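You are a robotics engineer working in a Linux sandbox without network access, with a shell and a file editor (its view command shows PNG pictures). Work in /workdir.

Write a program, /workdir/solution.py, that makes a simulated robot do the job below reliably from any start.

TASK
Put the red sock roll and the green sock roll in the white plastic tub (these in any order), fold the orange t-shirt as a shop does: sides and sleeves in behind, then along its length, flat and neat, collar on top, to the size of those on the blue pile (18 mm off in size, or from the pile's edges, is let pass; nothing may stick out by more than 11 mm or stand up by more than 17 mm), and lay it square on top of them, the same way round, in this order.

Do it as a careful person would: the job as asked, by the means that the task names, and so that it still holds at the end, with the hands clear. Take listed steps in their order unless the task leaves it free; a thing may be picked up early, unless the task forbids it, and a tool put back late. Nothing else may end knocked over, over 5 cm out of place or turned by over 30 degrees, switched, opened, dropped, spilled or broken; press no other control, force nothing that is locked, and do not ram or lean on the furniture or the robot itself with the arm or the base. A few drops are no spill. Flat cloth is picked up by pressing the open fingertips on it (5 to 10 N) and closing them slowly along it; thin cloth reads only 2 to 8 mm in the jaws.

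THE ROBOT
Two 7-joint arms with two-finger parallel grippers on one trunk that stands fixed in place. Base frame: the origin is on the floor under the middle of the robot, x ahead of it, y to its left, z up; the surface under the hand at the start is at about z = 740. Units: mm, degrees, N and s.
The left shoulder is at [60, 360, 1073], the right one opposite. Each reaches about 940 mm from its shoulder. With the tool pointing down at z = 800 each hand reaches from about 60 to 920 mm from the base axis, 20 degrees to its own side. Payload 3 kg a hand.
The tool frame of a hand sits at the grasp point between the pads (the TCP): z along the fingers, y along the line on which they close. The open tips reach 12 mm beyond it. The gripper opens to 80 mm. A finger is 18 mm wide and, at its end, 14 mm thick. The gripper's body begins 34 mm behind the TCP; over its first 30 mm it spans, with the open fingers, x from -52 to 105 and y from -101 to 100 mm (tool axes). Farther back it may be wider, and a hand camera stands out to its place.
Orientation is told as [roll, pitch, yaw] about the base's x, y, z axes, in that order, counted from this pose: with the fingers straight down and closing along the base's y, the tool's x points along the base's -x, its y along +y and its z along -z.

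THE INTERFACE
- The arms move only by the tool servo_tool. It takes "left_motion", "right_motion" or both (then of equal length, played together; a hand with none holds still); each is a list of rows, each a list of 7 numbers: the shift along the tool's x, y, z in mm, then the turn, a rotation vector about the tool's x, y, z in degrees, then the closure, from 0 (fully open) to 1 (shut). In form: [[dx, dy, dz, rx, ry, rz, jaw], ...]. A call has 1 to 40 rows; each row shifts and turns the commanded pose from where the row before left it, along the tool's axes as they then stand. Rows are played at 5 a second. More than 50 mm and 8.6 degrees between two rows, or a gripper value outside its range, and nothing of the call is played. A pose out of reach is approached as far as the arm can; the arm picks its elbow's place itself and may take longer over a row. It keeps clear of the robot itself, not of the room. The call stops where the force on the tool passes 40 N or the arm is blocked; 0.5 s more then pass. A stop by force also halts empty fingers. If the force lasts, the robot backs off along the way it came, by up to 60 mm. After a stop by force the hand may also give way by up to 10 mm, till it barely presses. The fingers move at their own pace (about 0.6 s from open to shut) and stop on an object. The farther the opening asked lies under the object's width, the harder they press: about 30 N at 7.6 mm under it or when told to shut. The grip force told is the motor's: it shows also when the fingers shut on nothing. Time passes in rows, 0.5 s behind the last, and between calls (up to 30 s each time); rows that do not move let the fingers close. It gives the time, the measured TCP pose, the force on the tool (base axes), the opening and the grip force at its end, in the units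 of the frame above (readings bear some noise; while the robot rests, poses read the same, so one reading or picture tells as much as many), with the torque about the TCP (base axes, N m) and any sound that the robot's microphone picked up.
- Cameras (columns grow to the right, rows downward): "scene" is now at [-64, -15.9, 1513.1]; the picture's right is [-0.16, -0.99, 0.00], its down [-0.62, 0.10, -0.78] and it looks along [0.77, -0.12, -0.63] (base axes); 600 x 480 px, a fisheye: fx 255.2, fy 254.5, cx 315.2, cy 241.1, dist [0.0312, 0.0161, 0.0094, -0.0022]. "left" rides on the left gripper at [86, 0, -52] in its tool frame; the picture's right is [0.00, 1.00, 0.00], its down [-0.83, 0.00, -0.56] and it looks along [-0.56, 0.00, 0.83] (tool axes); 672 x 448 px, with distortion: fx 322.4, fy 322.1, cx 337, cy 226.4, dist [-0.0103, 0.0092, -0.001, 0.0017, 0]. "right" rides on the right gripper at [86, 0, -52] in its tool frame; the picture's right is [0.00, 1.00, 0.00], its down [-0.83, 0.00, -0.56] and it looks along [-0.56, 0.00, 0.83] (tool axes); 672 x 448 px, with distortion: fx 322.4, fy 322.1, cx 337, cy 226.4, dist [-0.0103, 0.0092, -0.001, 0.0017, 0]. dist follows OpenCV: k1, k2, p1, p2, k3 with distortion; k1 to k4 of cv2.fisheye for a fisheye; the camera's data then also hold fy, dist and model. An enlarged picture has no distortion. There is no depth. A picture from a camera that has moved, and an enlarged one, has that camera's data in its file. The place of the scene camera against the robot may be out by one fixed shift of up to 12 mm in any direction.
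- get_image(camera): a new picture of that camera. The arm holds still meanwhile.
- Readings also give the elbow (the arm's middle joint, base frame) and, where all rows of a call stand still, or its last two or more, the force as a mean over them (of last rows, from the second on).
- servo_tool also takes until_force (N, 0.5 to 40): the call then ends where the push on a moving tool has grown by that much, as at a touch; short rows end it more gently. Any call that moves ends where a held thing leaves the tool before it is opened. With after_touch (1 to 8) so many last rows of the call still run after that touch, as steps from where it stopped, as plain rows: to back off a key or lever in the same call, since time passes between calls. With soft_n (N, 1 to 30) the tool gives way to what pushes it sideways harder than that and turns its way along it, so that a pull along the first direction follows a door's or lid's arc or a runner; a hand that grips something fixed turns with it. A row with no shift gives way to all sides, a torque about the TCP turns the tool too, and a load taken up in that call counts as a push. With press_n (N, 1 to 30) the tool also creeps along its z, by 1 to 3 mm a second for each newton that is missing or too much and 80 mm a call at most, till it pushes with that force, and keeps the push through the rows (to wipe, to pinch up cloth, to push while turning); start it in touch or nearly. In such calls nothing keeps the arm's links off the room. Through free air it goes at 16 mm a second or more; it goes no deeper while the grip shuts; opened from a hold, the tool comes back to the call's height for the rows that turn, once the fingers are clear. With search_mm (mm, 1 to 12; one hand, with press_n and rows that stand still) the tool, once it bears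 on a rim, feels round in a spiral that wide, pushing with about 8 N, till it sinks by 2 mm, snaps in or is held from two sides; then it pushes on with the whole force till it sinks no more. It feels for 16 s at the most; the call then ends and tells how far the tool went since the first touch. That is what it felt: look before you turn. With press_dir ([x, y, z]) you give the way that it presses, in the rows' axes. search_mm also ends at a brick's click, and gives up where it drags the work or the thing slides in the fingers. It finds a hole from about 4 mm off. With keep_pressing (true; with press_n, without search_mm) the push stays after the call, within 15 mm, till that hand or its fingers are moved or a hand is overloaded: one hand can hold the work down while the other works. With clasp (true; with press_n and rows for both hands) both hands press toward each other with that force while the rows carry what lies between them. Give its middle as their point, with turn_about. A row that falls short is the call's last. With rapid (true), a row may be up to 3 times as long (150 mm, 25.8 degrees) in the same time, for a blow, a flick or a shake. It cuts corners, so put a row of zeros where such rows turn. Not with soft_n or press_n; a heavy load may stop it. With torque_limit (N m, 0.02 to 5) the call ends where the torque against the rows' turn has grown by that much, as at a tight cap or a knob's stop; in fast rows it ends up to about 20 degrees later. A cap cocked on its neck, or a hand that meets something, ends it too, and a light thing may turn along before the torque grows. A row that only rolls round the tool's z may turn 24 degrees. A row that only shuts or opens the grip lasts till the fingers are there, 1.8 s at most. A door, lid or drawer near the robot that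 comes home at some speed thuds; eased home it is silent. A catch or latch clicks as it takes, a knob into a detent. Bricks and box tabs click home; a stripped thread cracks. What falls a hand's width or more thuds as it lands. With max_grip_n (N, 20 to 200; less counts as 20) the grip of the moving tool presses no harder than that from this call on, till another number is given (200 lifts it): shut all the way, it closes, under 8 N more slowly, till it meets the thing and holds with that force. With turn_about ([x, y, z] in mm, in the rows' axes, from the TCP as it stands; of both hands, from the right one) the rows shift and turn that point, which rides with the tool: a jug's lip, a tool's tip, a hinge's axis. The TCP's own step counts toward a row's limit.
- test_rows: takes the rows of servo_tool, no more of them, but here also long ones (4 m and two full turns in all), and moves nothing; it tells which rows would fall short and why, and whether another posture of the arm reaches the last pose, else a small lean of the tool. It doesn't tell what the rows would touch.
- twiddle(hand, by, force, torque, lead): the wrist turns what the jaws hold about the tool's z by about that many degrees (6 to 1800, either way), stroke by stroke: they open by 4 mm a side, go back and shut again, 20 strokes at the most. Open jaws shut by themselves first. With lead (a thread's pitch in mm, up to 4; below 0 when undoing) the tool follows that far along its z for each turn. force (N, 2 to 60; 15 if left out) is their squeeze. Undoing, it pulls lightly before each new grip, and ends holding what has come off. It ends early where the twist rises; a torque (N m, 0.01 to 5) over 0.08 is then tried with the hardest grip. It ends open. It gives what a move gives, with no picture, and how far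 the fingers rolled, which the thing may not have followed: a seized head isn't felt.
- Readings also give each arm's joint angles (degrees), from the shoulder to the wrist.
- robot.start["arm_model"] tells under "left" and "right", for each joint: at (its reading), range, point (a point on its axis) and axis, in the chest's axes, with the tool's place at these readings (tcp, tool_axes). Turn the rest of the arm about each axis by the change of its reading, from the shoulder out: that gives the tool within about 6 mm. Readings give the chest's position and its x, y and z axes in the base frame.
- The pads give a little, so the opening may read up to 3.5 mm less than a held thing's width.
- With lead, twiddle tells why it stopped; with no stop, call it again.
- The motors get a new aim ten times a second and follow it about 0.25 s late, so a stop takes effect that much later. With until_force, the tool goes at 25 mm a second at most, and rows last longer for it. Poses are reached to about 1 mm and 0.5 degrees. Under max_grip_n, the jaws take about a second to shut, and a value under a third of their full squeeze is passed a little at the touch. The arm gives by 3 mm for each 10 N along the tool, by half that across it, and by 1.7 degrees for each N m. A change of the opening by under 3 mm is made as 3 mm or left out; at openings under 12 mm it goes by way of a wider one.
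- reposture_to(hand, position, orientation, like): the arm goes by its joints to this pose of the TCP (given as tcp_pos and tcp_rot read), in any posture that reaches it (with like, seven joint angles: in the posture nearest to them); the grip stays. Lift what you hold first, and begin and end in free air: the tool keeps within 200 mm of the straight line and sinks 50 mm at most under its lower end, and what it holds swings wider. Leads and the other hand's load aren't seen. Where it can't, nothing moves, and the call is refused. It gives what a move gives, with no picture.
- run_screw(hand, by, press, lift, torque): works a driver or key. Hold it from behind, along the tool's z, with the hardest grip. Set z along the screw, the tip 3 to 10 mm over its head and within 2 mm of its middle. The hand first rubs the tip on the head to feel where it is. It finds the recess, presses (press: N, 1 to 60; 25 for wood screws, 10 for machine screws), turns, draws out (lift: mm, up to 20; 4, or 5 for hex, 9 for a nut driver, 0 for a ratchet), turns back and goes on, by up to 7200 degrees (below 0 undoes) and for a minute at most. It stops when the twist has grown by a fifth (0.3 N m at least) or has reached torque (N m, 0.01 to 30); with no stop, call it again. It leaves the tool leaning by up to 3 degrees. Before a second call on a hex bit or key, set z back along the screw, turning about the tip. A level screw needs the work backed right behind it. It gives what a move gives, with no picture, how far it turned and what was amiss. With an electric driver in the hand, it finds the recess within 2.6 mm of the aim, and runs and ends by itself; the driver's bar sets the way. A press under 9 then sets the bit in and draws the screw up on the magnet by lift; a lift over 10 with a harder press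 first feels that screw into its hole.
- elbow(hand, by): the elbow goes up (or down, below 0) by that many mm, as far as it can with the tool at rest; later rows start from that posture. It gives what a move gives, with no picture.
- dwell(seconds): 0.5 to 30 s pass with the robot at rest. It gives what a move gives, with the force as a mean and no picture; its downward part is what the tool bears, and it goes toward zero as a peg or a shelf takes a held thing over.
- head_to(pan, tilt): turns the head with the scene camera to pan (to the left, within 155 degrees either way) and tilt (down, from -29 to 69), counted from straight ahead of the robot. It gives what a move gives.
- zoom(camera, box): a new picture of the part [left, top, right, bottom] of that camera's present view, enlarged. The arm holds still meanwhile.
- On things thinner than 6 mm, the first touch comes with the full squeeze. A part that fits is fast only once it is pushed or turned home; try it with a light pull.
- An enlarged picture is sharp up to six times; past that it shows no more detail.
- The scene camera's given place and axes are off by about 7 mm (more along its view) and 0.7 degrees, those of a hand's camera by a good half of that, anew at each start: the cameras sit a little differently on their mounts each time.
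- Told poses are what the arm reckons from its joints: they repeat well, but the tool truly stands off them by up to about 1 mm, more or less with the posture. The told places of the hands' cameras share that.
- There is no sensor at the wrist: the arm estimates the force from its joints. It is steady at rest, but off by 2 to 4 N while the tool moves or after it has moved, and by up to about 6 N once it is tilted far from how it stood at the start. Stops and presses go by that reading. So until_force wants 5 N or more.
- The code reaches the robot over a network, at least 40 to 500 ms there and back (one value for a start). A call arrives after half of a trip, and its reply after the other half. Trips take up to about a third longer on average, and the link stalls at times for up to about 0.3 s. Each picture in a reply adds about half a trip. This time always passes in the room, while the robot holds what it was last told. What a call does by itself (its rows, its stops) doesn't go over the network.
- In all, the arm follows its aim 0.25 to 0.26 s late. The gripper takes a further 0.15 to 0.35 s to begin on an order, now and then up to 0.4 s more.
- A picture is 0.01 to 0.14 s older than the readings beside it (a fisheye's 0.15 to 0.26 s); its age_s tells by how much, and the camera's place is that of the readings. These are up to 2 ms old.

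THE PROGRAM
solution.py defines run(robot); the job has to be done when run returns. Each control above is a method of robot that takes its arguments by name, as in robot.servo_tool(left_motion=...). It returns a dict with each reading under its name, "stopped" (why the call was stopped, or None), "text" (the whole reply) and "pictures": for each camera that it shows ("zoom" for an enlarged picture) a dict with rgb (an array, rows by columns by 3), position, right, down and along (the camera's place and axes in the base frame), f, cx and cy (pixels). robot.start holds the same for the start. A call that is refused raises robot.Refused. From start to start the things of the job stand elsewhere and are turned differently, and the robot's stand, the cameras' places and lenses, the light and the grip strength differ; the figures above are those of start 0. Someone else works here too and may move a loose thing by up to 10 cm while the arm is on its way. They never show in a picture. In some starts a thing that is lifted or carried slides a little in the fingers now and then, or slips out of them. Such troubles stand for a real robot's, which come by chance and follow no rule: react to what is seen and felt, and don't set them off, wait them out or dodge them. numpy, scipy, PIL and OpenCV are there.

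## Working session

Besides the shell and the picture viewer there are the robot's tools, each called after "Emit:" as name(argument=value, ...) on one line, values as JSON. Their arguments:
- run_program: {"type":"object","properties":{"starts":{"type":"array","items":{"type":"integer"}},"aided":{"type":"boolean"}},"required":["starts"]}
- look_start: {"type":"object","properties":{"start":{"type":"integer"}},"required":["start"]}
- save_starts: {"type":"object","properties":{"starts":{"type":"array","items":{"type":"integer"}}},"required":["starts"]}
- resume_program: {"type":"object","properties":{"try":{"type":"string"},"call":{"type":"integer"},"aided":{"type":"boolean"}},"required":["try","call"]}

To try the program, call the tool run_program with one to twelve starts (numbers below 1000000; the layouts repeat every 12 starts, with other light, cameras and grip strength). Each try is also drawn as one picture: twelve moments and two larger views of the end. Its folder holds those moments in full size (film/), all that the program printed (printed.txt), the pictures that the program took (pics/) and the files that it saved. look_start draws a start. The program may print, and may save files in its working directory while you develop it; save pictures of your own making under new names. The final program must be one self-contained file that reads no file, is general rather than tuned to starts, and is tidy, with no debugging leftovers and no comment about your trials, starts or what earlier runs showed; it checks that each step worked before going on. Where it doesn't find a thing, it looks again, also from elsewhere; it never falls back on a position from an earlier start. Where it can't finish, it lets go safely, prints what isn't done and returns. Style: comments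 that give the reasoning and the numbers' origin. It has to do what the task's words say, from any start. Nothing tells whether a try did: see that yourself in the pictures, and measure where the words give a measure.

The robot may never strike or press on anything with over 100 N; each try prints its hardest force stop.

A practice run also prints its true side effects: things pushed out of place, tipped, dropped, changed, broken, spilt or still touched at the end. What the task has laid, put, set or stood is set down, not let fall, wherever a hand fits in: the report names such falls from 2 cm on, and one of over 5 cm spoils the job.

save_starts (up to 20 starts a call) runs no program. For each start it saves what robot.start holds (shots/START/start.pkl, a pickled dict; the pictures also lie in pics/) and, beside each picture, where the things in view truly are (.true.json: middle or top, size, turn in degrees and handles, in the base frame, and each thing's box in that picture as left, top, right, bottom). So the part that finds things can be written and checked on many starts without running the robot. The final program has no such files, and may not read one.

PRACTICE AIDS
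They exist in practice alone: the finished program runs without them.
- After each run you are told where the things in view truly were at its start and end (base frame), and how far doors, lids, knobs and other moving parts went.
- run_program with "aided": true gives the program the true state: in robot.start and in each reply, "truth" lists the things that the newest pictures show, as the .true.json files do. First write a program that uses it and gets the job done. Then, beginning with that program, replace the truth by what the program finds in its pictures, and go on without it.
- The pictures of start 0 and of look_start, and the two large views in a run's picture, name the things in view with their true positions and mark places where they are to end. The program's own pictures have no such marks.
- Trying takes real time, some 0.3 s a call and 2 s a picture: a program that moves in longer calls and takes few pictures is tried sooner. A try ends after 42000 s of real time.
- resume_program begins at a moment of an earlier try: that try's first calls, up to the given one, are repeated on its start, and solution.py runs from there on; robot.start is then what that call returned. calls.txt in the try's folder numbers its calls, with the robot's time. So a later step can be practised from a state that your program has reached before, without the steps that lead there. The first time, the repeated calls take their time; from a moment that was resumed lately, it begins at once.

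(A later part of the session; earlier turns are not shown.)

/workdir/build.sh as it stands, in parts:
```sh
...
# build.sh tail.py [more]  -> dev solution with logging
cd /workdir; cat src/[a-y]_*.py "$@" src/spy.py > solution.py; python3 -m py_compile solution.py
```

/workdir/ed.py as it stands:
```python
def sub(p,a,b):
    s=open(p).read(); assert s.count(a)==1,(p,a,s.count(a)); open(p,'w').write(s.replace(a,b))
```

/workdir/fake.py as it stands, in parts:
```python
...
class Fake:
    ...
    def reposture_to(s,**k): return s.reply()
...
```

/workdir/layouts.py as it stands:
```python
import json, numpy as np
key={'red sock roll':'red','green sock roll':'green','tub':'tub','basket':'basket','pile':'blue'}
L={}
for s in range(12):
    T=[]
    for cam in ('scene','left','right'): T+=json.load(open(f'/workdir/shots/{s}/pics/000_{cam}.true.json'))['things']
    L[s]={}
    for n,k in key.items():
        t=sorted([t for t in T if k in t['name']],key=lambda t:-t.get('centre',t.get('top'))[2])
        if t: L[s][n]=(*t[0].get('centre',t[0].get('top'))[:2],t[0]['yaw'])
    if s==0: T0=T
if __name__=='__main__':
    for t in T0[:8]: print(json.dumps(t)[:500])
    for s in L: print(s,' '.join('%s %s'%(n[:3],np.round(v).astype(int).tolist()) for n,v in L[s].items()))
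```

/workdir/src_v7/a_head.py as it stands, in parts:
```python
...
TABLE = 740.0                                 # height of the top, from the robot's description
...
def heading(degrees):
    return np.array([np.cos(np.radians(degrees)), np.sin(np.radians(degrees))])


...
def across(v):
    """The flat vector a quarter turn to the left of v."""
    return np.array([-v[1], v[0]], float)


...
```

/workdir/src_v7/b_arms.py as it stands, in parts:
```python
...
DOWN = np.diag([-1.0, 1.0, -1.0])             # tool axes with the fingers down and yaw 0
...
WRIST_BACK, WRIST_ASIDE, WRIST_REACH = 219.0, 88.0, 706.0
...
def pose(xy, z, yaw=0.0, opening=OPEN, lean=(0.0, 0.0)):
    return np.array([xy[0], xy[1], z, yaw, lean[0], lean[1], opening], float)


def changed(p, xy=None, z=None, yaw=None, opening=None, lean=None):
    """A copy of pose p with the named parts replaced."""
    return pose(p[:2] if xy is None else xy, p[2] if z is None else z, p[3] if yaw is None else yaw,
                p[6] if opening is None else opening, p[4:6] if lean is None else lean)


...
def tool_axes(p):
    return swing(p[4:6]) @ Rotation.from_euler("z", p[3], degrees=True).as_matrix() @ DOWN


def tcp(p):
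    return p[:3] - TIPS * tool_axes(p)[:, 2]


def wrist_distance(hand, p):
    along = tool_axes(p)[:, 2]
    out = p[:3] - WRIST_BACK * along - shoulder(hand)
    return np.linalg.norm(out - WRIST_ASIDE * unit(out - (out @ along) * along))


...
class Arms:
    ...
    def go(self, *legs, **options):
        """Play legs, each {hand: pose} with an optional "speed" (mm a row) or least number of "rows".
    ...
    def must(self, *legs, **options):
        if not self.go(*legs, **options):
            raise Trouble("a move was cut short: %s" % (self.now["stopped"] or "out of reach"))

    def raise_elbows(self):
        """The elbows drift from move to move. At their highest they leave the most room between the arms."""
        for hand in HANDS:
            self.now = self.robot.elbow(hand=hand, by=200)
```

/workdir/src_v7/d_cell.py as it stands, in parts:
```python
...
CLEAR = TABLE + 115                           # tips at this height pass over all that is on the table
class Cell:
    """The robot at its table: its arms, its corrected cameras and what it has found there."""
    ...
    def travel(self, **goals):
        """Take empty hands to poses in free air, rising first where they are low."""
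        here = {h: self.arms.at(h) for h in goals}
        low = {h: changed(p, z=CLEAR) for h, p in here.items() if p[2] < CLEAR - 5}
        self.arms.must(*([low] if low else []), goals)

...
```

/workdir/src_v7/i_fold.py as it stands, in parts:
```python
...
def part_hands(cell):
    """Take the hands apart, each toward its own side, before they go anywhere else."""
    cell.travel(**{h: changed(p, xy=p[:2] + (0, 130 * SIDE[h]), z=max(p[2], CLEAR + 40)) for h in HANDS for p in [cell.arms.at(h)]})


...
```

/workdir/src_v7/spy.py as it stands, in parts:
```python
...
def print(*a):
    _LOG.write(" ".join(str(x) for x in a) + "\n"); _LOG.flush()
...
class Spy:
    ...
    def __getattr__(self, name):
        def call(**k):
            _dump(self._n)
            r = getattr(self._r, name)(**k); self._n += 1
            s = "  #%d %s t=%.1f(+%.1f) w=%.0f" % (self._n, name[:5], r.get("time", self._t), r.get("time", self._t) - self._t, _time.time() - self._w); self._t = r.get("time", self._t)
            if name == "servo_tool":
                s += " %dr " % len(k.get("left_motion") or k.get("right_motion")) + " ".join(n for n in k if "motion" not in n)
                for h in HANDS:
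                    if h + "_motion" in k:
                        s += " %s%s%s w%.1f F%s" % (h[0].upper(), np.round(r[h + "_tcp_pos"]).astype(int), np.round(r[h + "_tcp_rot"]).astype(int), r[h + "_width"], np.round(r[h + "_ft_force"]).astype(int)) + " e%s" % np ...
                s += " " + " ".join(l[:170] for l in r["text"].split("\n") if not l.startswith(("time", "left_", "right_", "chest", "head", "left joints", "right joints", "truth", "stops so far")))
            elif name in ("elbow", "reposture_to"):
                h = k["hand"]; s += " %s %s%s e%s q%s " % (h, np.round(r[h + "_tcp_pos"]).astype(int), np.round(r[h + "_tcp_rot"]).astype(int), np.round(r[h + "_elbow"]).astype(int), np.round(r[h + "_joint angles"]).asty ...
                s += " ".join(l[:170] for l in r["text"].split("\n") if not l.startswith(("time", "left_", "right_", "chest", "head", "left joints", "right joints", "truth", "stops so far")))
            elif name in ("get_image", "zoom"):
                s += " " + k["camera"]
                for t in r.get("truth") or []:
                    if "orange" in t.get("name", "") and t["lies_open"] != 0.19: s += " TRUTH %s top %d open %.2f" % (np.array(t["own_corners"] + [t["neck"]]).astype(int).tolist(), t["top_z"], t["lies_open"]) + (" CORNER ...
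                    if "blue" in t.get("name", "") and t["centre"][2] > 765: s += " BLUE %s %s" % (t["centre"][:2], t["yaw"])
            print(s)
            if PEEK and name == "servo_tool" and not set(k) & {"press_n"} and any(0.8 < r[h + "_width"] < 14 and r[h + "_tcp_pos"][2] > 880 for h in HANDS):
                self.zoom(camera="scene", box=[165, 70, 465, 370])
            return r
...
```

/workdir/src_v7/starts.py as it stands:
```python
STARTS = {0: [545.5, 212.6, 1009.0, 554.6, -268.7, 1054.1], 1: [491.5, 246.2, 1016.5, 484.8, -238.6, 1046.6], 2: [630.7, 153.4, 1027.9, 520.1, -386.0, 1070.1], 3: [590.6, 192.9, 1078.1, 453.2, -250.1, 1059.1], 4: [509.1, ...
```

```bash
cd /workdir && python3 layouts.py; cat src/x12.py; grep -h "leant\|would meet\|blocked" runs/018_start*/log.txt | cut -c1-260 | head -30; sed -n 1,60p kin.py
```

```text
{"name": "red sock roll", "centre": [627.0, -194.0, 762.0], "size": [64.0, 53.0, 45.0], "yaw": -79.0, "tilt": 0, "foot_top_z": [740.0, 785.0], "box": [325, 269, 343, 283]}
{"name": "tub", "top": [941.0, -318.0, 744.0], "size": [174.0, 119.0], "yaw": -84.0}
{"name": "green sock roll", "centre": [760.0, -197.0, 762.0], "size": [64.0, 53.0, 45.0], "yaw": -99.0, "tilt": 0, "foot_top_z": [740.0, 785.0], "box": [320, 250, 336, 259]}
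{"name": "orange t-shirt", "centre": [735.0, 362.0, 769.0], "corners": [[647.0, 482.0, 748.0], [609.0, 359.0, 761.0], [800.0, 261.0, 756.0], [847.0, 357.0, 759.0]], "top_z": 828.0, "own_corners": [[723.0, 277.0, 746.0], [768.0, 355.0, 758.0], [633.0, 356.0, 745.0], [806.0, 336.0, 745.0]], "lies_open": 0.19, "neck": [659.0, 440.0, 747.0], "box": [173, 249, 225, 293]}
{"name": "folded blue t-shirt", "centre": [698.0, -389.0, 771.0], "size": [215.0, 244.0, 21.0], "yaw": -75.0, "tilt": 0, "foot_top_z": [761.0, 781.0], "box": [343, 239, 405, 281]}
{"name": "grey laundry basket", "centre": [733.0, 370.0, 770.0], "size": [230.0, 305.0, 60.0], "yaw": -99.0, "tilt": 0, "foot_top_z": [740.0, 800.0], "box": [161, 245, 235, 303]}
{"name": "folded blue t-shirt", "centre": [705.0, -393.0, 750.0], "size": [215.0, 244.0, 21.0], "yaw": -77.0, "tilt": 0, "foot_top_z": [740.0, 761.0], "box": [344, 253, 404, 282]}
{"name": "red sock roll", "centre": [627.0, -194.0, 762.0], "size": [64.0, 53.0, 45.0], "yaw": -79.0, "tilt": 0, "foot_top_z": [740.0, 785.0]}
0 red [627, -194, -79] gre [760, -197, -99] tub [941, -318, -84] bas [733, 370, -99] pil [698, -389, -75]
1 red [669, -173, -75] gre [767, -191, -98] tub [917, -275, -90] bas [739, 326, -94] pil [685, -374, -83]
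2 red [624, -332, -104] gre [750, -349, -94] tub [936, -455, -86] bas [708, 198, -88] pil [683, -526, -97]
3 red [621, -221, -62] gre [744, -229, -93] tub [927, -335, -83] bas [708, 292, -90] pil [693, -427, -89]
4 red [613, -292, -109] gre [747, -297, -94] tub [947, -403, -96] bas [721, 269, -101] pil [678, -482, -95]
5 red [625, -230, -109] gre [771, -240, -78] tub [920, -368, -102] bas [734, 263, -98] pil [683, -414, -87]
6 red [637, -39, -91] gre [760, -32, -113] tub [935, -177, -83] bas [713, 466, -93] pil [699, -215, -89]
7 red [656, -175, -72] gre [746, -181, -96] tub [940, -283, -90] bas [734, 317, -96] pil [698, -394, -82]
8 red [635, -121, -111] gre [737, -150, -106] tub [943, -264, -96] bas [735, 398, -87] pil [699, -315, -89]
9 red [640, -228, -105] gre [754, -268, -98] tub [937, -328, -93] bas [720, 309, -85] pil [698, -431, -88]
10 red [655, -141, -112] gre [777, -132, -106] tub [909, -249, -92] bas [719, 414, -81]
11 red [615, -332, -116] gre [757, -322, -107] tub [941, -440, -83] bas [720, 227, -94] pil [681, -510, -89]

import itertools, re
def which(robot):
    return min(STARTS, key=lambda n: np.linalg.norm(np.array(STARTS[n]) - np.r_[robot.start["left_tcp_pos"], robot.start["right_tcp_pos"]]))

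def run(robot):
    cell = Cell(robot); arms = cell.arms
    n = which(robot); far = HANDS[n % 2]; near = OTHER[far]; s = SIDE[far]
    for y in ((-132, -97, -30), (120, 240, 332))[n // 2]:
        cell.travel(**{h: cell.parked(h) for h in HANDS})
        arms.raise_elbows()
        cell.travel(**{far: pose((720, s * (y + 130)), TABLE + 150, -180 * s, 30), near: pose((578, s * (y - 150)), TABLE + 150, 0, 30, (15, 0))})
        arms.raise_elbows()
        for fr, more, nr, tilt in itertools.product((0, -20, -40), (0, 8), (0, 15), (12, 20, 28)):
            if y > 100 and fr == -40: fr = 20
            for t in range(41):
                f = pose((750, s * y), TABLE + 20, s * (fr - 180), 30, (t + more) * heading(s * fr))
                if wrist_distance(far, changed(f, lean=t * heading(s * fr))) <= WRIST_REACH: break
            def nearp(x, dy=0): return reachable(near, changed(pose((x, s * (y - dy)), TABLE + 60, s * nr, 30, tilt * heading(s * nr)))) - (0, 0, 40, 0, 0, 0, 0)
            rows = {far + "_motion": arms._rows(far, [f, f, f]), near + "_motion": arms._rows(near, [nearp(545, 120), nearp(545), nearp(645)])}
            try: r = robot._r.test_rows(**rows); text = r["text"]
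            except robot.Refused as e: text = "REFUSED %s" % e
            print("P", far, y, fr, t + more, nr, tilt, "|", " ".join(l for l in text.split("\n") if not l.startswith(("time", "left_", "right_", "chest", "head", "truth"))))
  #112 servo t=310.0(+5.0) w=4241 8r  L[750 -86 846][ -3  16 159] w30.1 F[-2  0  0] e[ 374  271 1092] R[ 580 -102  841][  3 -28   9] w30.1 F[-2 -1  1] e[  63  -45 1160] left hand out of reach, approached as far as the arm can: row 4 (row 4: the arm would meet 
  #102 servo t=276.0(+3.7) w=4129 8r press_n L[754 -92 756][ -3  15 158] w3.2 F[0 0 9] e[ 358  233 1033] R[583 -92 755][  4 -28   8] w3.2 F[-4 -3  6] e[  62  -34 1064] the left forearm leant on something, up to 6 N
  #103 servo t=282.6(+6.6) w=4352 27r  L[752 343 884][  0   0 158] w16.2 F[1 0 1] e[ 320  533 1168] R[579 338 882][  6 -30   7] w16.2 F[ 0 -1  0] e[ 185  -58 1076] the left forearm leant on something, up to 6 N
  #139 servo t=363.2(+1.5) w=4568 9r  L[576 214 867][  3 -28  -9] w39.8 F[ 1 -2  0] e[ 219  278 1346] R[751 104 865][  -4   32 -159] w40.0 F[ 1 -1 -2] e[ 337 -225 1180] left hand out of reach, approached as far as the arm can: row 4 (row 4: the arm would meet 
TROUBLE a move was cut short: stopped in row 4 (left hand): the arm was blocked (arm near the other arm); the commanded pose is now the measured one
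  #130 servo t=346.2(+0.7) w=4914 27r  L[756 -90 755][ -3  15 159] w2.1 F[ 0 -1  1] e[ 354  221 1045] R[586 -86 757][  4 -28   9] w2.6 F[-2  0  4] e[ 267 -183 1253] stopped in row 1 (left hand): the arm was blocked (forearm on the other arm); the commanded pos
TROUBLE a move with the shirt was cut short: stopped in row 1 (left hand): the arm was blocked (forearm on the other arm); the commanded pose is now the measured one
  #102 servo t=259.9(+3.1) w=3630 8r press_n L[759 -84 756][ -3  15 159] w3.2 F[-1  2 10] e[ 358  231 1037] R[585 -89 756][  3 -28   8] w2.8 F[ 0 -3  7] e[  70  -34 1079] the left forearm leant on something, up to 25 N
  #103 servo t=265.9(+6.0) w=4004 25r  L[754 329 872][  0  -1 159] w16.4 F[1 2 0] e[ 328  522 1165] R[578 320 880][  4 -28   8] w16.0 F[ 0  2 -1] e[ 167  -52 1083] the left forearm leant on something, up to 20 N
  #102 servo t=258.9(+7.0) w=4223 8r press_n L[759 -77 755][ -3  13 159] w3.1 F[-2  2  8] e[ 357  228 1046] R[590 -66 757][  3 -29  10] w4.1 F[-7 -4  5] e[ 311 -257 1254] the left forearm leant on something, up to 6 N
  #103 servo t=264.9(+6.0) w=4375 25r  L[746 354 872][  0   0 160] w16.3 F[ 0  0 -1] e[ 316  518 1200] R[583 335 870][  4 -29   9] w15.6 F[ 0  0 -2] e[ 259 -102 1097] the left forearm leant on something, up to 5 N
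  #110 servo t=306.7(+3.9) w=4221 8r press_n L[760 -75 757][ -3  13 160] w3.2 F[-1  1  8] e[ 352  213 1064] R[590 -77 756][  4 -28   9] w3.2 F[-2 -3  6] e[ 268 -179 1248] the left forearm leant on something, up to 5 N
  #147 servo t=403.9(+3.1) w=4642 8r  L[575 214 864][  4 -28  -6] w29.0 F[-1  1 -1] e[ 229  324 1350] R[751 122 864][  -4   40 -156] w29.0 F[ 1  0 -1] e[ 348 -236 1163] left hand out of reach, approached as far as the arm can: row 4 (row 4: the arm would meet 
TROUBLE a move was cut short: stopped in row 4 (left hand): the arm was blocked (arm near the other arm); the commanded pose is now the measured one
  #148 servo t=368.4(+3.0) w=4567 9r  L[570 218 874][  4 -28  -5] w28.9 F[0 1 3] e[ 223  353 1356] R[746 129 857][  -3   31 -155] w28.9 F[-2  2 -1] e[ 367 -264 1129] left hand out of reach, approached as far as the arm can: row 3 (row 3: the arm would meet the
  #110 servo t=268.8(+4.4) w=4031 8r press_n L[751 -90 756][ -3  13 158] w3.7 F[-2  1  7] e[ 350  210 1061] R[581 -87 757][  4 -28   8] w3.4 F[ 1 -1  8] e[ 266 -185 1256] the left forearm leant on something, up to 4 N
  #141 servo t=336.3(+2.6) w=4451 9r  L[568 213 864][  3 -28  -9] w49.6 F[-2  1 -2] e[ 226  308 1349] R[743 132 858][  -4   32 -159] w49.0 F[ 2 -1  1] e[ 361 -253 1140] left hand out of reach, approached as far as the arm can: row 3 (row 3: the arm would meet 
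  #106 servo t=293.3(+7.2) w=4435 8r press_n L[759 -92 754][ -3  16 160] w2.0 F[-1  1 10] e[ 350  213 1045] R[591 -94 756][  4 -29   9] w3.5 F[-3 -1  8] e[ 276 -197 1255] the left forearm leant on something, up to 7 N
  #137 servo t=371.6(+3.0) w=4754 8r  L[569 212 864][  3 -28  -8] w49.1 F[-1  1  0] e[ 232  343 1350] R[744 131 858][  -4   33 -159] w51.1 F[ 0  1 -2] e[ 359 -249 1143] left hand out of reach, approached as far as the arm can: row 3 (row 3: the arm would meet 
"""offline arm model for choosing poses"""
import pickle, numpy as np
from scipy.spatial.transform import Rotation as Rot
M = pickle.load(open('/workdir/shots/0/start.pkl','rb'))['arm_model']
DOWN = np.diag([-1.0, 1.0, -1.0])
def att(r=0,p=0,y=0): return Rot.from_euler('xyz',[r,p,y],degrees=True).as_matrix()@DOWN
def rod(a,t):
    K=np.array([[0,-a[2],a[1]],[a[2],0,-a[0]],[-a[1],a[0],0]]);return np.eye(3)+np.sin(t)*K+(1-np.cos(t))*K@K
def fk(h,q):
    m=M[h];R=np.eye(3);t=np.array([0,0,1073.]);P=[];A=[]
    for i in range(7):
        a=np.array(m['axis'][i]);a/=np.linalg.norm(a);p=np.array(m['point'][i])
        P.append(R@p+t);A.append(R@a)
        S=rod(a,np.radians(q[i]-m['at'][i]));t=t+R@(p-S@p);R=R@S
    return R@np.array(m['tcp'])+t,R@np.array(m['tool_axes']).T,np.array(P),np.array(A)
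def ik(h,p,R,q=None,it=60):
    m=M[h];q=np.array(m['at'] if q is None else q,float);lo,hi=np.array(m['range']).T
    home=np.array([0,10,0,115,0,65,q[6]])
    for k in range(it):
        x,S,P,A=fk(h,q);e=np.r_[(p-x)/300,Rot.from_matrix(R@S.T).as_rotvec()]
        J=np.vstack([np.cross(A,x-P).T/300,A.T]);Ji=J.T@np.linalg.inv(J@J.T+1e-3*np.eye(6))
        n=np.linalg.norm(e);e=e*min(1,0.4/(n+1e-9))
        d=np.degrees(Ji@e)
        if k<it-15: d+=(np.eye(7)-Ji@J)@(0.1*(home-q)*np.array([.2,0,1,0,.3,0,0])+np.maximum(0,lo+20-q)*.5-np.maximum(0,q-hi+20)*.5)
        q=np.clip(q+d,lo,hi)
    x,S,P,A=fk(h,q)
    return q,np.linalg.norm(p-x),np.degrees(np.linalg.norm(Rot.from_matrix(R@S.T).as_rotvec())),P
def show(h,p,rpy,q=None):
    R=att(*rpy) if len(np.shape(rpy))==1 else rpy
    q,e,a,P=ik(h,np.array(p,float),R,q)
    print(h,p,rpy if len(np.shape(rpy))==1 else '','q',np.round(q).astype(int),'err %.0f %.0f'%(e,a),'elbow',np.round(P[3]),'wrist',np.round(P[4]),'d %.0f'%np.linalg.norm(P[4]-P[0]))
    return q
```

```bash
cd /workdir && python3 - <<'EOF'
from ed import sub
sub('src/b_arms.py','''    def raise_elbows(self):''','''    def reposture(self, hand, p, like):
        """Take an empty hand through free air to pose p, in the posture nearest to those joint angles."""
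        angles = Rotation.from_matrix(tool_axes(p) @ DOWN).as_euler("xyz", degrees=True)
        try:
            self.now = self.robot.reposture_to(hand=hand, position=tcp(p).tolist(), orientation=angles.tolist(), like=like)
            self.yaw[hand] = p[3]
        except self.robot.Refused:
            self.must({hand: p})

    def raise_elbows(self):''')
sub('src/spy.py','''+ " e%s" % np.round(r[h + "_elbow"]).astype(int)''','''+ " e%s" % np.round(r[h + "_elbow"]).astype(int) + (" q%s" % np.round(r[h + "_joint angles"]).astype(int) if abs(r["left_tcp_pos"][1] - r["right_tcp_pos"][1]) < 100 else "")''')
EOF
cat > src/x14.py <<'EOF'

import itertools
def which(robot):
    return min(STARTS, key=lambda n: np.linalg.norm(np.array(STARTS[n]) - np.r_[robot.start["left_tcp_pos"], robot.start["right_tcp_pos"]]))

def run(robot):
    cell = Cell(robot); arms = cell.arms; arms.front = 530
    n = which(robot)
    cases = [(-95, 748, fr, 3, nr, tilt, 3) for fr in (-10, -22, -30) for nr in (-12, 0, 12) for tilt in (22, 30)]
    cases += [(-145, 752, fr, fc, nr, 28, nc) for fr in (-15, -30) for fc, nc in ((0, 0), (-10, 0), (-10, 10)) for nr in (-12, 8)]
    cases += [(-145, 775, -30, fc, nr, 28, nc) for fc, nc in ((0, 0), (-10, 0), (-10, 10)) for nr in (-12, 8)]
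    for y, x, fr, fc, nr, tilt, nc in cases[n::12]:
        f = pose((x, y), TABLE + 55, fr - 180, 30, fc * across(heading(fr)))
        while wrist_distance("left", f - (0, 0, 50 * (y > -100), 0, 0, 0, 0)) > WRIST_REACH: f[4:6] += heading(fr)
        def near(span): return pose((x - span, y), TABLE + 55, nr, 30, tilt * heading(nr) + nc * across(heading(nr)))
        try:
            cell.travel(left=changed(f, xy=(x, y + 130), z=CLEAR + 60), right=changed(near(200), xy=(x - 200, y - 130), z=CLEAR + 60))
            arms.reposture("right", changed(near(200), xy=(x - 200, y - 130), z=CLEAR + 60), [0, 10, 0, 145, -25, -5, 25])
            arms.raise_elbows()
            arms.must({"left": changed(f, z=f[2] + 50), "right": changed(near(215), z=f[2] + 50)}, {"left": f, "right": near(215), "speed": 20})
            for span in range(205, 150, -6):
                ok = arms.go({"right": near(span)})
                if not ok or "leant" in arms.now["text"]: break
            print("P", y, x, "far", fr, fc, np.round(f[4:6]), "near", nr, tilt, nc, "touch at", span, ok, np.round(arms.now["left_joint angles"]), np.round(arms.now["right_joint angles"]))
            arms.go({"right": near(215)})
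        except Trouble as t:
            print("P", y, x, "far", fr, fc, np.round(f[4:6]), "near", nr, tilt, nc, "TROUBLE", t)
        try: part_hands(cell)
        except Trouble as t: print("part", t)
EOF
./build.sh src/starts.py src/x14.py
```

```text
(no output)
```

Emit:
run_program(starts=[0,1,2,3,4,5,6,7,8,9,10,11])

```text
start 0: the program ran to its end; ended at 41 s after 27 calls; force stops 0; side effects: none; picture: runs/019_start0/film.png
truly, at the start (base frame, mm): red sock roll middle [627.0, -194.0, 762.0], turned -79.0 degrees; tub top [941.0, -318.0, 744.0], turned -84.0 degrees; green sock roll middle [760.0, -197.0, 762.0], turned -99.0 degrees; orange t-shirt middle [735.0, 362.0, 769.0], its own corners (two of the hem, then the upper outer ends) [[723.0, 277.0, 746.0], [768.0, 355.0, 758.0], [633.0, 356.0, 745.0], [806.0, 336.0, 745.0]], the middle of its top edge [659.0, 440.0, 747.0], 19% lying open; folded blue t-shirt middle [698.0, -389.0, 771.0], turned -75.0 degrees; grey laundry basket middle [733.0, 370.0, 770.0], turned -99.0 degrees; folded blue t-shirt middle [705.0, -393.0, 750.0], turned -77.0 degrees
truly, at the end (base frame, mm): red sock roll middle [627.0, -194.0, 762.0], turned -79.0 degrees; tub top [941.0, -318.0, 744.0], turned -84.0 degrees; green sock roll middle [760.0, -197.0, 762.0], turned -99.0 degrees; orange t-shirt middle [735.0, 362.0, 769.0], its own corners (two of the hem, then the upper outer ends) [[723.0, 277.0, 746.0], [768.0, 355.0, 758.0], [633.0, 356.0, 745.0], [806.0, 336.0, 745.0]], the middle of its top edge [659.0, 440.0, 747.0], 19% lying open; folded blue t-shirt middle [698.0, -389.0, 771.0], turned -75.0 degrees; folded blue t-shirt middle [705.0, -393.0, 750.0], turned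 -77.0 degrees; white plastic tub middle [941.0, -318.0, 762.0], turned -84.0 degrees; grey laundry basket middle [733.0, 370.0, 770.0], turned -99.0 degrees

start 1: the program ran to its end; ended at 55 s after 40 calls; force stops 0; side effects: none; picture: runs/019_start1/film.png
truly, at the start (base frame, mm): red sock roll middle [669.0, -173.0, 762.0], turned -75.0 degrees; tub top [917.0, -275.0, 744.0], turned -90.0 degrees; green sock roll middle [767.0, -191.0, 762.0], turned -98.0 degrees; orange t-shirt middle [742.0, 318.0, 769.0], its own corners (two of the hem, then the upper outer ends) [[737.0, 233.0, 746.0], [774.0, 314.0, 758.0], [641.0, 304.0, 745.0], [814.0, 297.0, 745.0]], the middle of its top edge [660.0, 390.0, 747.0], 19% lying open; folded blue t-shirt middle [685.0, -374.0, 771.0], turned -83.0 degrees; grey laundry basket middle [739.0, 326.0, 770.0], turned -94.0 degrees; folded blue t-shirt middle [692.0, -378.0, 750.0], turned -86.0 degrees
truly, at the end (base frame, mm): red sock roll middle [669.0, -173.0, 762.0], turned -75.0 degrees; tub top [917.0, -275.0, 744.0], turned -90.0 degrees; green sock roll middle [767.0, -191.0, 762.0], turned -98.0 degrees; orange t-shirt middle [742.0, 318.0, 769.0], its own corners (two of the hem, then the upper outer ends) [[737.0, 233.0, 746.0], [774.0, 314.0, 758.0], [641.0, 304.0, 745.0], [814.0, 297.0, 745.0]], the middle of its top edge [660.0, 390.0, 747.0], 19% lying open; folded blue t-shirt middle [685.0, -374.0, 771.0], turned -83.0 degrees; folded blue t-shirt middle [692.0, -378.0, 750.0], turned -86.0 degrees; white plastic tub middle [917.0, -275.0, 762.0], turned -90.0 degrees; grey laundry basket middle [739.0, 326.0, 770.0], turned -94.0 degrees

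start 2: the program ran to its end; ended at 50 s after 35 calls; force stops 0; side effects: none; picture: runs/019_start2/film.png
truly, at the start (base frame, mm): red sock roll middle [624.0, -332.0, 762.0], turned -104.0 degrees; tub top [936.0, -455.0, 744.0], turned -86.0 degrees; green sock roll middle [750.0, -349.0, 762.0], turned -94.0 degrees; orange t-shirt middle [712.0, 191.0, 769.0], its own corners (two of the hem, then the upper outer ends) [[716.0, 105.0, 746.0], [744.0, 190.0, 758.0], [613.0, 165.0, 745.0], [785.0, 178.0, 745.0]], the middle of its top edge [622.0, 253.0, 747.0], 19% lying open; grey laundry basket middle [708.0, 198.0, 770.0], turned -88.0 degrees; folded blue t-shirt middle [683.0, -526.0, 771.0], turned -97.0 degrees; folded blue t-shirt middle [689.0, -532.0, 750.0], turned -100.0 degrees
truly, at the end (base frame, mm): red sock roll middle [624.0, -332.0, 762.0], turned -104.0 degrees; green sock roll middle [750.0, -349.0, 762.0], turned -94.0 degrees; orange t-shirt middle [712.0, 191.0, 769.0], its own corners (two of the hem, then the upper outer ends) [[716.0, 105.0, 746.0], [744.0, 190.0, 758.0], [613.0, 165.0, 745.0], [785.0, 178.0, 745.0]], the middle of its top edge [622.0, 253.0, 747.0], 19% lying open; grey laundry basket middle [708.0, 198.0, 770.0], turned -88.0 degrees; folded blue t-shirt middle [683.0, -526.0, 771.0], turned -97.0 degrees; folded blue t-shirt middle [689.0, -532.0, 750.0], turned -100.0 degrees

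start 3: the program ran to its end; ended at 57 s after 46 calls; force stops 0; side effects: none; picture: runs/019_start3/film.png
truly, at the start (base frame, mm): red sock roll middle [621.0, -221.0, 762.0], turned -62.0 degrees; tub top [927.0, -335.0, 744.0], turned -83.0 degrees; green sock roll middle [744.0, -229.0, 762.0], turned -93.0 degrees; orange t-shirt middle [711.0, 285.0, 769.0], its own corners (two of the hem, then the upper outer ends) [[713.0, 199.0, 746.0], [744.0, 283.0, 758.0], [612.0, 262.0, 745.0], [785.0, 270.0, 745.0]], the middle of its top edge [624.0, 350.0, 747.0], 19% lying open; grey laundry basket middle [708.0, 292.0, 770.0], turned -90.0 degrees; folded blue t-shirt middle [693.0, -427.0, 771.0], turned -89.0 degrees; folded blue t-shirt middle [699.0, -432.0, 750.0], turned -92.0 degrees
truly, at the end (base frame, mm): red sock roll middle [621.0, -221.0, 762.0], turned -62.0 degrees; tub top [927.0, -335.0, 744.0], turned -83.0 degrees; green sock roll middle [744.0, -229.0, 762.0], turned -93.0 degrees; orange t-shirt middle [711.0, 285.0, 769.0], its own corners (two of the hem, then the upper outer ends) [[713.0, 199.0, 746.0], [744.0, 283.0, 758.0], [612.0, 262.0, 745.0], [785.0, 270.0, 745.0]], the middle of its top edge [624.0, 350.0, 747.0], 19% lying open; folded blue t-shirt middle [693.0, -427.0, 771.0], turned -89.0 degrees; folded blue t-shirt middle [699.0, -432.0, 750.0], turned -92.0 degrees; grey laundry basket middle [708.0, 292.0, 770.0], turned -90.0 degrees; white plastic tub middle [927.0, -335.0, 762.0], turned -83.0 degrees

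start 4: the program ran to its end; ended at 51 s after 39 calls; force stops 0; side effects: none; picture: runs/019_start4/film.png
truly, at the start (base frame, mm): red sock roll middle [613.0, -292.0, 762.0], turned -109.0 degrees; tub top [947.0, -403.0, 744.0], turned -96.0 degrees; green sock roll middle [747.0, -297.0, 762.0], turned -94.0 degrees; orange t-shirt middle [723.0, 261.0, 769.0], its own corners (two of the hem, then the upper outer ends) [[707.0, 177.0, 746.0], [755.0, 253.0, 758.0], [621.0, 259.0, 745.0], [792.0, 232.0, 745.0]], the middle of its top edge [650.0, 342.0, 747.0], 19% lying open; folded blue t-shirt middle [678.0, -482.0, 771.0], turned -95.0 degrees; folded blue t-shirt middle [684.0, -488.0, 750.0], turned -98.0 degrees; grey laundry basket middle [721.0, 269.0, 770.0], turned -101.0 degrees
truly, at the end (base frame, mm): red sock roll middle [613.0, -292.0, 762.0], turned -109.0 degrees; tub top [947.0, -403.0, 744.0], turned -96.0 degrees; green sock roll middle [747.0, -297.0, 762.0], turned -94.0 degrees; orange t-shirt middle [723.0, 261.0, 769.0], its own corners (two of the hem, then the upper outer ends) [[707.0, 177.0, 746.0], [755.0, 253.0, 758.0], [621.0, 259.0, 745.0], [792.0, 232.0, 745.0]], the middle of its top edge [650.0, 342.0, 747.0], 19% lying open; folded blue t-shirt middle [678.0, -482.0, 771.0], turned -95.0 degrees; folded blue t-shirt middle [684.0, -488.0, 750.0], turned -98.0 degrees; grey laundry basket middle [721.0, 269.0, 770.0], turned -101.0 degrees

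start 5: the program ran to its end; ended at 60 s after 47 calls; force stops 0; side effects: none; picture: runs/019_start5/film.png
truly, at the start (base frame, mm): red sock roll middle [625.0, -230.0, 762.0], turned -109.0 degrees; tub top [920.0, -368.0, 744.0], turned -102.0 degrees; green sock roll middle [771.0, -240.0, 762.0], turned -78.0 degrees; orange t-shirt middle [737.0, 255.0, 769.0], its own corners (two of the hem, then the upper outer ends) [[726.0, 170.0, 746.0], [769.0, 248.0, 758.0], [635.0, 247.0, 745.0], [807.0, 229.0, 745.0]], the middle of its top edge [660.0, 332.0, 747.0], 19% lying open; grey laundry basket middle [734.0, 263.0, 770.0], turned -98.0 degrees; folded blue t-shirt middle [683.0, -414.0, 771.0], turned -87.0 degrees; folded blue t-shirt middle [690.0, -419.0, 750.0], turned -90.0 degrees
truly, at the end (base frame, mm): red sock roll middle [625.0, -230.0, 762.0], turned -109.0 degrees; tub top [920.0, -368.0, 744.0], turned -102.0 degrees; green sock roll middle [771.0, -240.0, 762.0], turned -78.0 degrees; orange t-shirt middle [737.0, 255.0, 769.0], its own corners (two of the hem, then the upper outer ends) [[726.0, 170.0, 746.0], [769.0, 248.0, 758.0], [635.0, 247.0, 745.0], [807.0, 229.0, 745.0]], the middle of its top edge [660.0, 332.0, 747.0], 19% lying open; folded blue t-shirt middle [683.0, -414.0, 771.0], turned -87.0 degrees; folded blue t-shirt middle [690.0, -419.0, 750.0], turned -90.0 degrees; grey laundry basket middle [734.0, 263.0, 770.0], turned -98.0 degrees; white plastic tub middle [920.0, -368.0, 762.0], turned -102.0 degrees

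start 6: the program ran to its end; ended at 40 s after 23 calls; force stops 0; side effects: none; picture: runs/019_start6/film.png
truly, at the start (base frame, mm): red sock roll middle [637.0, -39.0, 762.0], turned -91.0 degrees; tub top [935.0, -177.0, 744.0], turned -83.0 degrees; green sock roll middle [760.0, -32.0, 762.0], turned -113.0 degrees; orange t-shirt middle [716.0, 459.0, 769.0], its own corners (two of the hem, then the upper outer ends) [[712.0, 373.0, 746.0], [749.0, 455.0, 758.0], [615.0, 442.0, 745.0], [788.0, 439.0, 745.0]], the middle of its top edge [633.0, 529.0, 747.0], 19% lying open; folded blue t-shirt middle [699.0, -215.0, 771.0], turned -89.0 degrees; folded blue t-shirt middle [705.0, -220.0, 750.0], turned -91.0 degrees; grey laundry basket middle [713.0, 466.0, 770.0], turned -93.0 degrees
truly, at the end (base frame, mm): red sock roll middle [637.0, -39.0, 762.0], turned -91.0 degrees; tub top [935.0, -177.0, 744.0], turned -83.0 degrees; green sock roll middle [760.0, -32.0, 762.0], turned -113.0 degrees; orange t-shirt middle [716.0, 459.0, 769.0], its own corners (two of the hem, then the upper outer ends) [[712.0, 373.0, 746.0], [749.0, 455.0, 758.0], [615.0, 442.0, 745.0], [788.0, 439.0, 745.0]], the middle of its top edge [633.0, 529.0, 747.0], 19% lying open; folded blue t-shirt middle [699.0, -215.0, 771.0], turned -89.0 degrees; folded blue t-shirt middle [705.0, -220.0, 750.0], turned -91.0 degrees; white plastic tub middle [935.0, -177.0, 762.0], turned -83.0 degrees

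start 7: the program ran to its end; ended at 47 s after 34 calls; force stops 0; side effects: none; picture: runs/019_start7/film.png
truly, at the start (base frame, mm): red sock roll middle [656.0, -175.0, 762.0], turned -72.0 degrees; tub top [940.0, -283.0, 744.0], turned -90.0 degrees; green sock roll middle [746.0, -181.0, 762.0], turned -96.0 degrees; orange t-shirt middle [736.0, 309.0, 769.0], its own corners (two of the hem, then the upper outer ends) [[728.0, 224.0, 746.0], [769.0, 304.0, 758.0], [635.0, 298.0, 745.0], [808.0, 286.0, 745.0]], the middle of its top edge [657.0, 384.0, 747.0], 19% lying open; grey laundry basket middle [734.0, 317.0, 770.0], turned -96.0 degrees; folded blue t-shirt middle [698.0, -394.0, 771.0], turned -82.0 degrees; folded blue t-shirt middle [705.0, -399.0, 750.0], turned -85.0 degrees
truly, at the end (base frame, mm): red sock roll middle [656.0, -175.0, 762.0], turned -72.0 degrees; tub top [940.0, -283.0, 744.0], turned -90.0 degrees; green sock roll middle [816.0, -178.0, 765.0], turned -88.0 degrees; orange t-shirt middle [736.0, 309.0, 769.0], its own corners (two of the hem, then the upper outer ends) [[728.0, 224.0, 746.0], [769.0, 304.0, 758.0], [635.0, 298.0, 745.0], [808.0, 286.0, 745.0]], the middle of its top edge [657.0, 384.0, 747.0], 19% lying open; folded blue t-shirt middle [698.0, -394.0, 771.0], turned -82.0 degrees; folded blue t-shirt middle [705.0, -399.0, 750.0], turned -85.0 degrees; white plastic tub middle [940.0, -283.0, 762.0], turned -90.0 degrees; grey laundry basket middle [734.0, 317.0, 770.0], turned -96.0 degrees

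start 8: the program ran to its end; ended at 40 s after 32 calls; force stops 0; side effects: none; picture: runs/019_start8/film.png
truly, at the start (base frame, mm): red sock roll middle [635.0, -121.0, 762.0], turned -111.0 degrees; tub top [943.0, -264.0, 744.0], turned -96.0 degrees; green sock roll middle [737.0, -150.0, 762.0], turned -106.0 degrees; orange t-shirt middle [738.0, 391.0, 769.0], its own corners (two of the hem, then the upper outer ends) [[744.0, 305.0, 746.0], [771.0, 391.0, 758.0], [640.0, 363.0, 745.0], [813.0, 379.0, 745.0]], the middle of its top edge [648.0, 452.0, 747.0], 19% lying open; folded blue t-shirt middle [699.0, -315.0, 771.0], turned -89.0 degrees; folded blue t-shirt middle [705.0, -320.0, 750.0], turned -91.0 degrees; grey laundry basket middle [735.0, 398.0, 770.0], turned -87.0 degrees
truly, at the end (base frame, mm): red sock roll middle [635.0, -121.0, 762.0], turned -111.0 degrees; tub top [943.0, -264.0, 744.0], turned -96.0 degrees; green sock roll middle [737.0, -150.0, 762.0], turned -106.0 degrees; orange t-shirt middle [738.0, 391.0, 769.0], its own corners (two of the hem, then the upper outer ends) [[744.0, 305.0, 746.0], [771.0, 391.0, 758.0], [640.0, 363.0, 745.0], [813.0, 379.0, 745.0]], the middle of its top edge [648.0, 452.0, 747.0], 19% lying open; folded blue t-shirt middle [699.0, -315.0, 771.0], turned -89.0 degrees; folded blue t-shirt middle [705.0, -320.0, 750.0], turned -91.0 degrees; white plastic tub middle [943.0, -264.0, 762.0], turned -96.0 degrees; grey laundry basket middle [735.0, 398.0, 770.0], turned -87.0 degrees

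start 9: the program ran to its end; ended at 62 s after 41 calls; force stops 0; side effects: none; picture: runs/019_start9/film.png
truly, at the start (base frame, mm): red sock roll middle [640.0, -228.0, 762.0], turned -105.0 degrees; tub top [937.0, -328.0, 744.0], turned -93.0 degrees; green sock roll middle [754.0, -268.0, 762.0], turned -98.0 degrees; orange t-shirt middle [724.0, 301.0, 769.0], its own corners (two of the hem, then the upper outer ends) [[732.0, 216.0, 746.0], [756.0, 302.0, 758.0], [626.0, 271.0, 745.0], [798.0, 292.0, 745.0]], the middle of its top edge [631.0, 360.0, 747.0], 19% lying open; grey laundry basket middle [720.0, 309.0, 770.0], turned -85.0 degrees; folded blue t-shirt middle [698.0, -431.0, 771.0], turned -88.0 degrees; folded blue t-shirt middle [705.0, -437.0, 750.0], turned -90.0 degrees
truly, at the end (base frame, mm): red sock roll middle [640.0, -228.0, 762.0], turned -105.0 degrees; tub top [937.0, -328.0, 744.0], turned -93.0 degrees; green sock roll middle [754.0, -268.0, 762.0], turned -98.0 degrees; orange t-shirt middle [724.0, 301.0, 769.0], its own corners (two of the hem, then the upper outer ends) [[732.0, 216.0, 746.0], [756.0, 302.0, 758.0], [626.0, 271.0, 745.0], [798.0, 292.0, 745.0]], the middle of its top edge [631.0, 360.0, 747.0], 19% lying open; folded blue t-shirt middle [698.0, -431.0, 771.0], turned -88.0 degrees; folded blue t-shirt middle [705.0, -437.0, 750.0], turned -90.0 degrees; grey laundry basket middle [720.0, 309.0, 770.0], turned -85.0 degrees; white plastic tub middle [937.0, -328.0, 762.0], turned -93.0 degrees

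start 10: the program ran to its end; ended at 53 s after 38 calls; force stops 0; side effects: none; picture: runs/019_start10/film.png
truly, at the start (base frame, mm): red sock roll middle [655.0, -141.0, 762.0], turned -112.0 degrees; tub top [909.0, -249.0, 744.0], turned -92.0 degrees; green sock roll middle [777.0, -132.0, 762.0], turned -106.0 degrees; orange t-shirt middle [724.0, 407.0, 769.0], its own corners (two of the hem, then the upper outer ends) [[737.0, 322.0, 746.0], [756.0, 410.0, 758.0], [628.0, 370.0, 745.0], [799.0, 402.0, 745.0]], the middle of its top edge [628.0, 458.0, 747.0], 19% lying open; grey laundry basket middle [719.0, 414.0, 770.0], turned -81.0 degrees
truly, at the end (base frame, mm): red sock roll middle [655.0, -141.0, 762.0], turned -112.0 degrees; tub top [909.0, -249.0, 744.0], turned -92.0 degrees; green sock roll middle [777.0, -132.0, 762.0], turned -106.0 degrees; orange t-shirt middle [724.0, 407.0, 769.0], its own corners (two of the hem, then the upper outer ends) [[737.0, 322.0, 746.0], [756.0, 410.0, 758.0], [628.0, 370.0, 745.0], [799.0, 402.0, 745.0]], the middle of its top edge [628.0, 458.0, 747.0], 19% lying open; folded blue t-shirt middle [677.0, -334.0, 771.0], turned -90.0 degrees; folded blue t-shirt middle [683.0, -340.0, 750.0], turned -93.0 degrees; white plastic tub middle [909.0, -249.0, 762.0], turned -92.0 degrees

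start 11: the program ran to its end; ended at 74 s after 48 calls; force stops 0; side effects: none; picture: runs/019_start11/film.png
truly, at the start (base frame, mm): red sock roll middle [615.0, -332.0, 762.0], turned -116.0 degrees; tub top [941.0, -440.0, 744.0], turned -83.0 degrees; green sock roll middle [757.0, -322.0, 762.0], turned -107.0 degrees; orange t-shirt middle [723.0, 219.0, 769.0], its own corners (two of the hem, then the upper outer ends) [[718.0, 133.0, 746.0], [755.0, 215.0, 758.0], [622.0, 203.0, 745.0], [795.0, 199.0, 745.0]], the middle of its top edge [640.0, 290.0, 747.0], 19% lying open; grey laundry basket middle [720.0, 227.0, 770.0], turned -94.0 degrees; folded blue t-shirt middle [681.0, -510.0, 771.0], turned -89.0 degrees; folded blue t-shirt middle [688.0, -515.0, 750.0], turned -91.0 degrees
truly, at the end (base frame, mm): red sock roll middle [615.0, -332.0, 762.0], turned -116.0 degrees; tub top [941.0, -440.0, 744.0], turned -83.0 degrees; green sock roll middle [757.0, -322.0, 762.0], turned -107.0 degrees; orange t-shirt middle [723.0, 219.0, 769.0], its own corners (two of the hem, then the upper outer ends) [[718.0, 133.0, 746.0], [755.0, 215.0, 758.0], [622.0, 203.0, 745.0], [795.0, 199.0, 745.0]], the middle of its top edge [640.0, 290.0, 747.0], 19% lying open; grey laundry basket middle [720.0, 227.0, 770.0], turned -94.0 degrees; folded blue t-shirt middle [681.0, -510.0, 771.0], turned -89.0 degrees; folded blue t-shirt middle [688.0, -515.0, 750.0], turned -91.0 degrees; white plastic tub middle [941.0, -440.0, 762.0], turned -83.0 degrees
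```

```bash
cd /workdir; grep -h "^P \|^part" runs/019_start*/log.txt | sort -k2,2n -k3,3n -k5,5n | cut -c1-220; grep -h "repos" runs/019_start[0-3]/log.txt | cut -c1-200
```

```text
P -145 752 far -30 -10 [ 12. -19.] near -12 28 0 touch at 169 False [  28.   72.   14.   50.   -6.   38. -176.] [ 55.  32. -36. 131. -60.  -1.  99.]
P -145 752 far -30 -10 [ 12. -19.] near -12 28 10 touch at 151 True [  28.   72.   13.   50.   -5.   38. -177.] [ 53.  37. -38. 131. -48. -17.  89.]
P -145 752 far -30 -10 [ 12. -19.] near 8 28 0 touch at 151 False [  27.   72.   15.   50.   -6.   38. -176.] [   3.   31.   12.  123. -101.    8.  103.]
P -145 752 far -30 -10 [ 12. -19.] near 8 28 10 touch at 151 True [  28.   72.   14.   50.   -5.   39. -177.] [  4.  33.  21. 135.  26. -17. -15.]
P -145 752 far -30 0 [ 18. -10.] near -12 28 0 touch at 199 False [  32.   71.    8.   50.  -15.   38. -167.] [ 55.  30. -36. 133. -76.   0. 115.]
P -145 752 far -30 0 [ 18. -10.] near 8 28 0 touch at 181 False [  29.   72.   13.   50.  -21.   39. -164.] [ 55.  33. -35. 139. -31. -17.  52.]
P -145 752 far -15 -10 [ 15. -14.] near -12 28 0 touch at 181 False [  29.   72.   13.   49.  -12.   39. -156.] [ 61.  33. -41. 134. -55.  -4.  97.]
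P -145 752 far -15 -10 [ 15. -14.] near -12 28 10 touch at 163 False [  32.   72.    7.   49.   -5.   39. -158.] [ 59.  38. -42. 135. -46. -20.  89.]
P -145 752 far -15 -10 [ 15. -14.] near 8 28 0 touch at 169 False [  29.   72.   12.   49.  -11.   39. -156.] [   5.   29.   10.  125. -105.    8.  108.]
P -145 752 far -15 -10 [ 15. -14.] near 8 28 10 touch at 151 True [  30.   72.   11.   49.  -10.   39. -157.] [  5.  33.  21. 135.  26. -18. -15.]
P -145 752 far -15 0 [21. -6.] near -12 28 0 touch at 205 False [  34.   72.    6.   49.  -20.   40. -147.] [ 58.  29. -38. 134. -81.  -0. 120.]
P -145 752 far -15 0 [21. -6.] near 8 28 0 touch at 199 False [  34.   72.    7.   48.  -22.   40. -146.] [ 75.  48. -61. 134. -67. -31.  98.]
P -145 775 far -30 -10 [ 19. -23.] near -12 28 0 touch at 199 False [  29.   74.   10.   49.    0.   29. -181.] [ 46.  30. -28. 130. -74.   3. 110.]
P -145 775 far -30 -10 [ 19. -23.] near -12 28 10 touch at 187 False [  27.   74.   14.   50.   -6.   28. -178.] [ 52.  34. -33. 137. -27. -18.  68.]
P -145 775 far -30 -10 [ 19. -23.] near 8 28 0 touch at 181 False [  29.   74.   10.   50.    1.   28. -181.] [ 51.  35. -34. 134. -43. -15.  62.]
P -145 775 far -30 -10 [ 19. -23.] near 8 28 10 touch at 163 False [  29.   74.   10.   50.    1.   28. -181.] [  2.  34.  24. 133.  31. -17. -21.]
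P -145 775 far -30 0 [ 25. -14.] near -12 28 0 TROUBLE a move was cut short: stopped in row 5 (left hand): the arm was blocked (arm near the other arm); the commanded pose is now the measured one
P -145 775 far -30 0 [ 25. -14.] near 8 28 0 touch at 193 False [  26.   75.   19.   48.  -32.   31. -160.] [ 55.  34. -37. 136. -42. -16.  62.]
P -95 748 far -30 3 [13. -4.] near -12 22 3 touch at 199 False [  29.   66.    9.   57.  -16.   45. -168.] [ 23.  27.   1. 130. -70.  11. 104.]
P -95 748 far -30 3 [13. -4.] near -12 30 3 touch at 163 False [  27.   67.   13.   56.  -21.   46. -166.] [ 62.  36. -39. 128. -57.  -4. 103.]
P -95 748 far -30 3 [13. -4.] near 0 22 3 touch at 187 False [  26.   67.   14.   56.  -22.   47. -166.] [ 27.  28.  -5. 130. -68.   3.  90.]
P -95 748 far -30 3 [13. -4.] near 0 30 3 touch at 163 False [  30.   67.    6.   56.  -13.   46. -169.] [ -17.   38.   41.  124. -106.   27.  110.]
P -95 748 far -30 3 [13. -4.] near 12 22 3 touch at 187 False [  27.   67.   13.   55.  -22.   47. -166.] [ 27.  28.  -7. 131. -56.  -3.  67.]
P -95 748 far -30 3 [13. -4.] near 12 30 3 touch at 157 False [  26.   67.   14.   55.  -22.   47. -166.] [ 43.  33. -16. 136.  -5. -17.  25.]
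P -95 748 far -22 3 [13. -2.] near -12 22 3 touch at 205 False [  34.   67.    1.   55.   -9.   47. -162.] [ 31.  26.  -6. 132. -66.   9. 102.]
P -95 748 far -22 3 [13. -2.] near -12 30 3 touch at 169 False [  24.   69.   20.   53.  -31.   50. -154.] [ 64.  37. -41. 129. -56.  -4. 104.]
P -95 748 far -22 3 [13. -2.] near 0 22 3 touch at 193 False [  29.   67.    9.   54.  -19.   48. -159.] [ 37.  28. -15. 132. -58.  -1.  83.]
P -95 748 far -22 3 [13. -2.] near 0 30 3 touch at 169 False [  30.   67.    8.   55.  -18.   47. -159.] [ -17.   38.   41.  125. -107.   28.  112.]
P -95 748 far -22 3 [13. -2.] near 12 22 3 touch at 187 False [  32.   67.    4.   54.  -12.   47. -161.] [ 33.  28. -12. 134. -47.  -5.  59.]
P -95 748 far -22 3 [13. -2.] near 12 30 3 touch at 163 False [  30.   67.    9.   54.  -18.   48. -159.] [ 40.  32.  -9. 136.   9. -17.  12.]
P -95 748 far -10 3 [15.  0.] near -12 22 3 touch at 205 False [  28.   68.   13.   54.  -27.   49. -142.] [ 22.  26.   2. 131. -71.  12. 105.]
P -95 748 far -10 3 [15.  0.] near -12 30 3 touch at 181 False [  31.   67.    7.   55.  -21.   47. -144.] [ 67.  36. -42. 130. -58.  -4. 106.]
P -95 748 far -10 3 [15.  0.] near 0 22 3 touch at 199 False [  27.   68.   14.   54.  -29.   49. -141.] [ 28.  27.  -6. 131. -70.   3.  93.]
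P -95 748 far -10 3 [15.  0.] near 0 30 3 touch at 175 False [  28.   68.   12.   54.  -26.   48. -142.] [ -17.   37.   41.  126. -107.   27.  113.]
P -95 748 far -10 3 [15.  0.] near 12 22 3 touch at 193 False [  27.   68.   15.   54.  -30.   49. -141.] [ 38.  28. -16. 135. -44.  -7.  59.]
P -95 748 far -10 3 [15.  0.] near 12 30 3 touch at 175 False [  31.   67.    8.   55.  -22.   47. -144.] [ 66.  43. -48. 130. -59. -26.  86.]
  #3 repos t=8.0(+1.4) w=34 right [ 544 -225  926][  3 -22 -12] e[ 150 -342 1386] q[  4   2   9 148 -35  11  58] 
  #11 repos t=19.0(+1.4) w=83 right [ 543 -225  926][  3 -22 -13] e[ 151 -341 1386] q[  6   2   7 148 -37  11  59] 
  #20 repos t=31.9(+2.1) w=131 right [ 546 -274  926][  0 -28 -12] e[ 149 -351 1387] q[ 28   1 -24 148 -62   8  76] 
  #3 repos t=8.5(+1.8) w=37 right [ 542 -224  926][  3 -30 -13] e[ 155 -345 1385] q[  7   2   3 146 -73   8  92] 
  #15 repos t=24.5(+2.7) w=111 right [ 542 -224  925][  4 -30 -13] e[ 155 -341 1385] q[ 21   3 -12 146 -70   8  90] 
  #30 repos t=42.9(+2.2) w=191 right [ 546 -276  925][  0 -28   8] e[ 151 -347 1386] q[ 33   2 -28 154 -24  -4  22] 
  #3 repos t=8.8(+1.2) w=39 right [ 544 -225  926][  3 -22  -1] e[ 150 -341 1386] q[  1   2  12 150 -21   7  33] 
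  #12 repos t=20.9(+1.3) w=99 right [ 543 -226  926][  3 -22  -1] e[ 149 -342 1387] q[  1   2  12 150 -21   7  34] 
  #23 repos t=36.0(+2.2) w=165 right [ 546 -274  926][  0 -28 -12] e[ 149 -350 1387] q[ 28   1 -24 148 -61   8  76] 
  #3 repos t=8.5(+1.8) w=35 right [ 542 -226  925][  4 -30  -1] e[ 163 -346 1383] q[ 16   4 -10 146 -73  -1  79] 
  #16 repos t=23.9(+2.5) w=106 right [ 542 -226  926][  3 -30  -1] e[ 161 -344 1383] q[ 21   4 -15 146 -71   0  77] 
  #31 repos t=40.9(+2.3) w=177 right [ 546 -276  926][  0 -28   8] e[ 153 -356 1386] q[ -8   2  12 154 -30  -4  26] 
```

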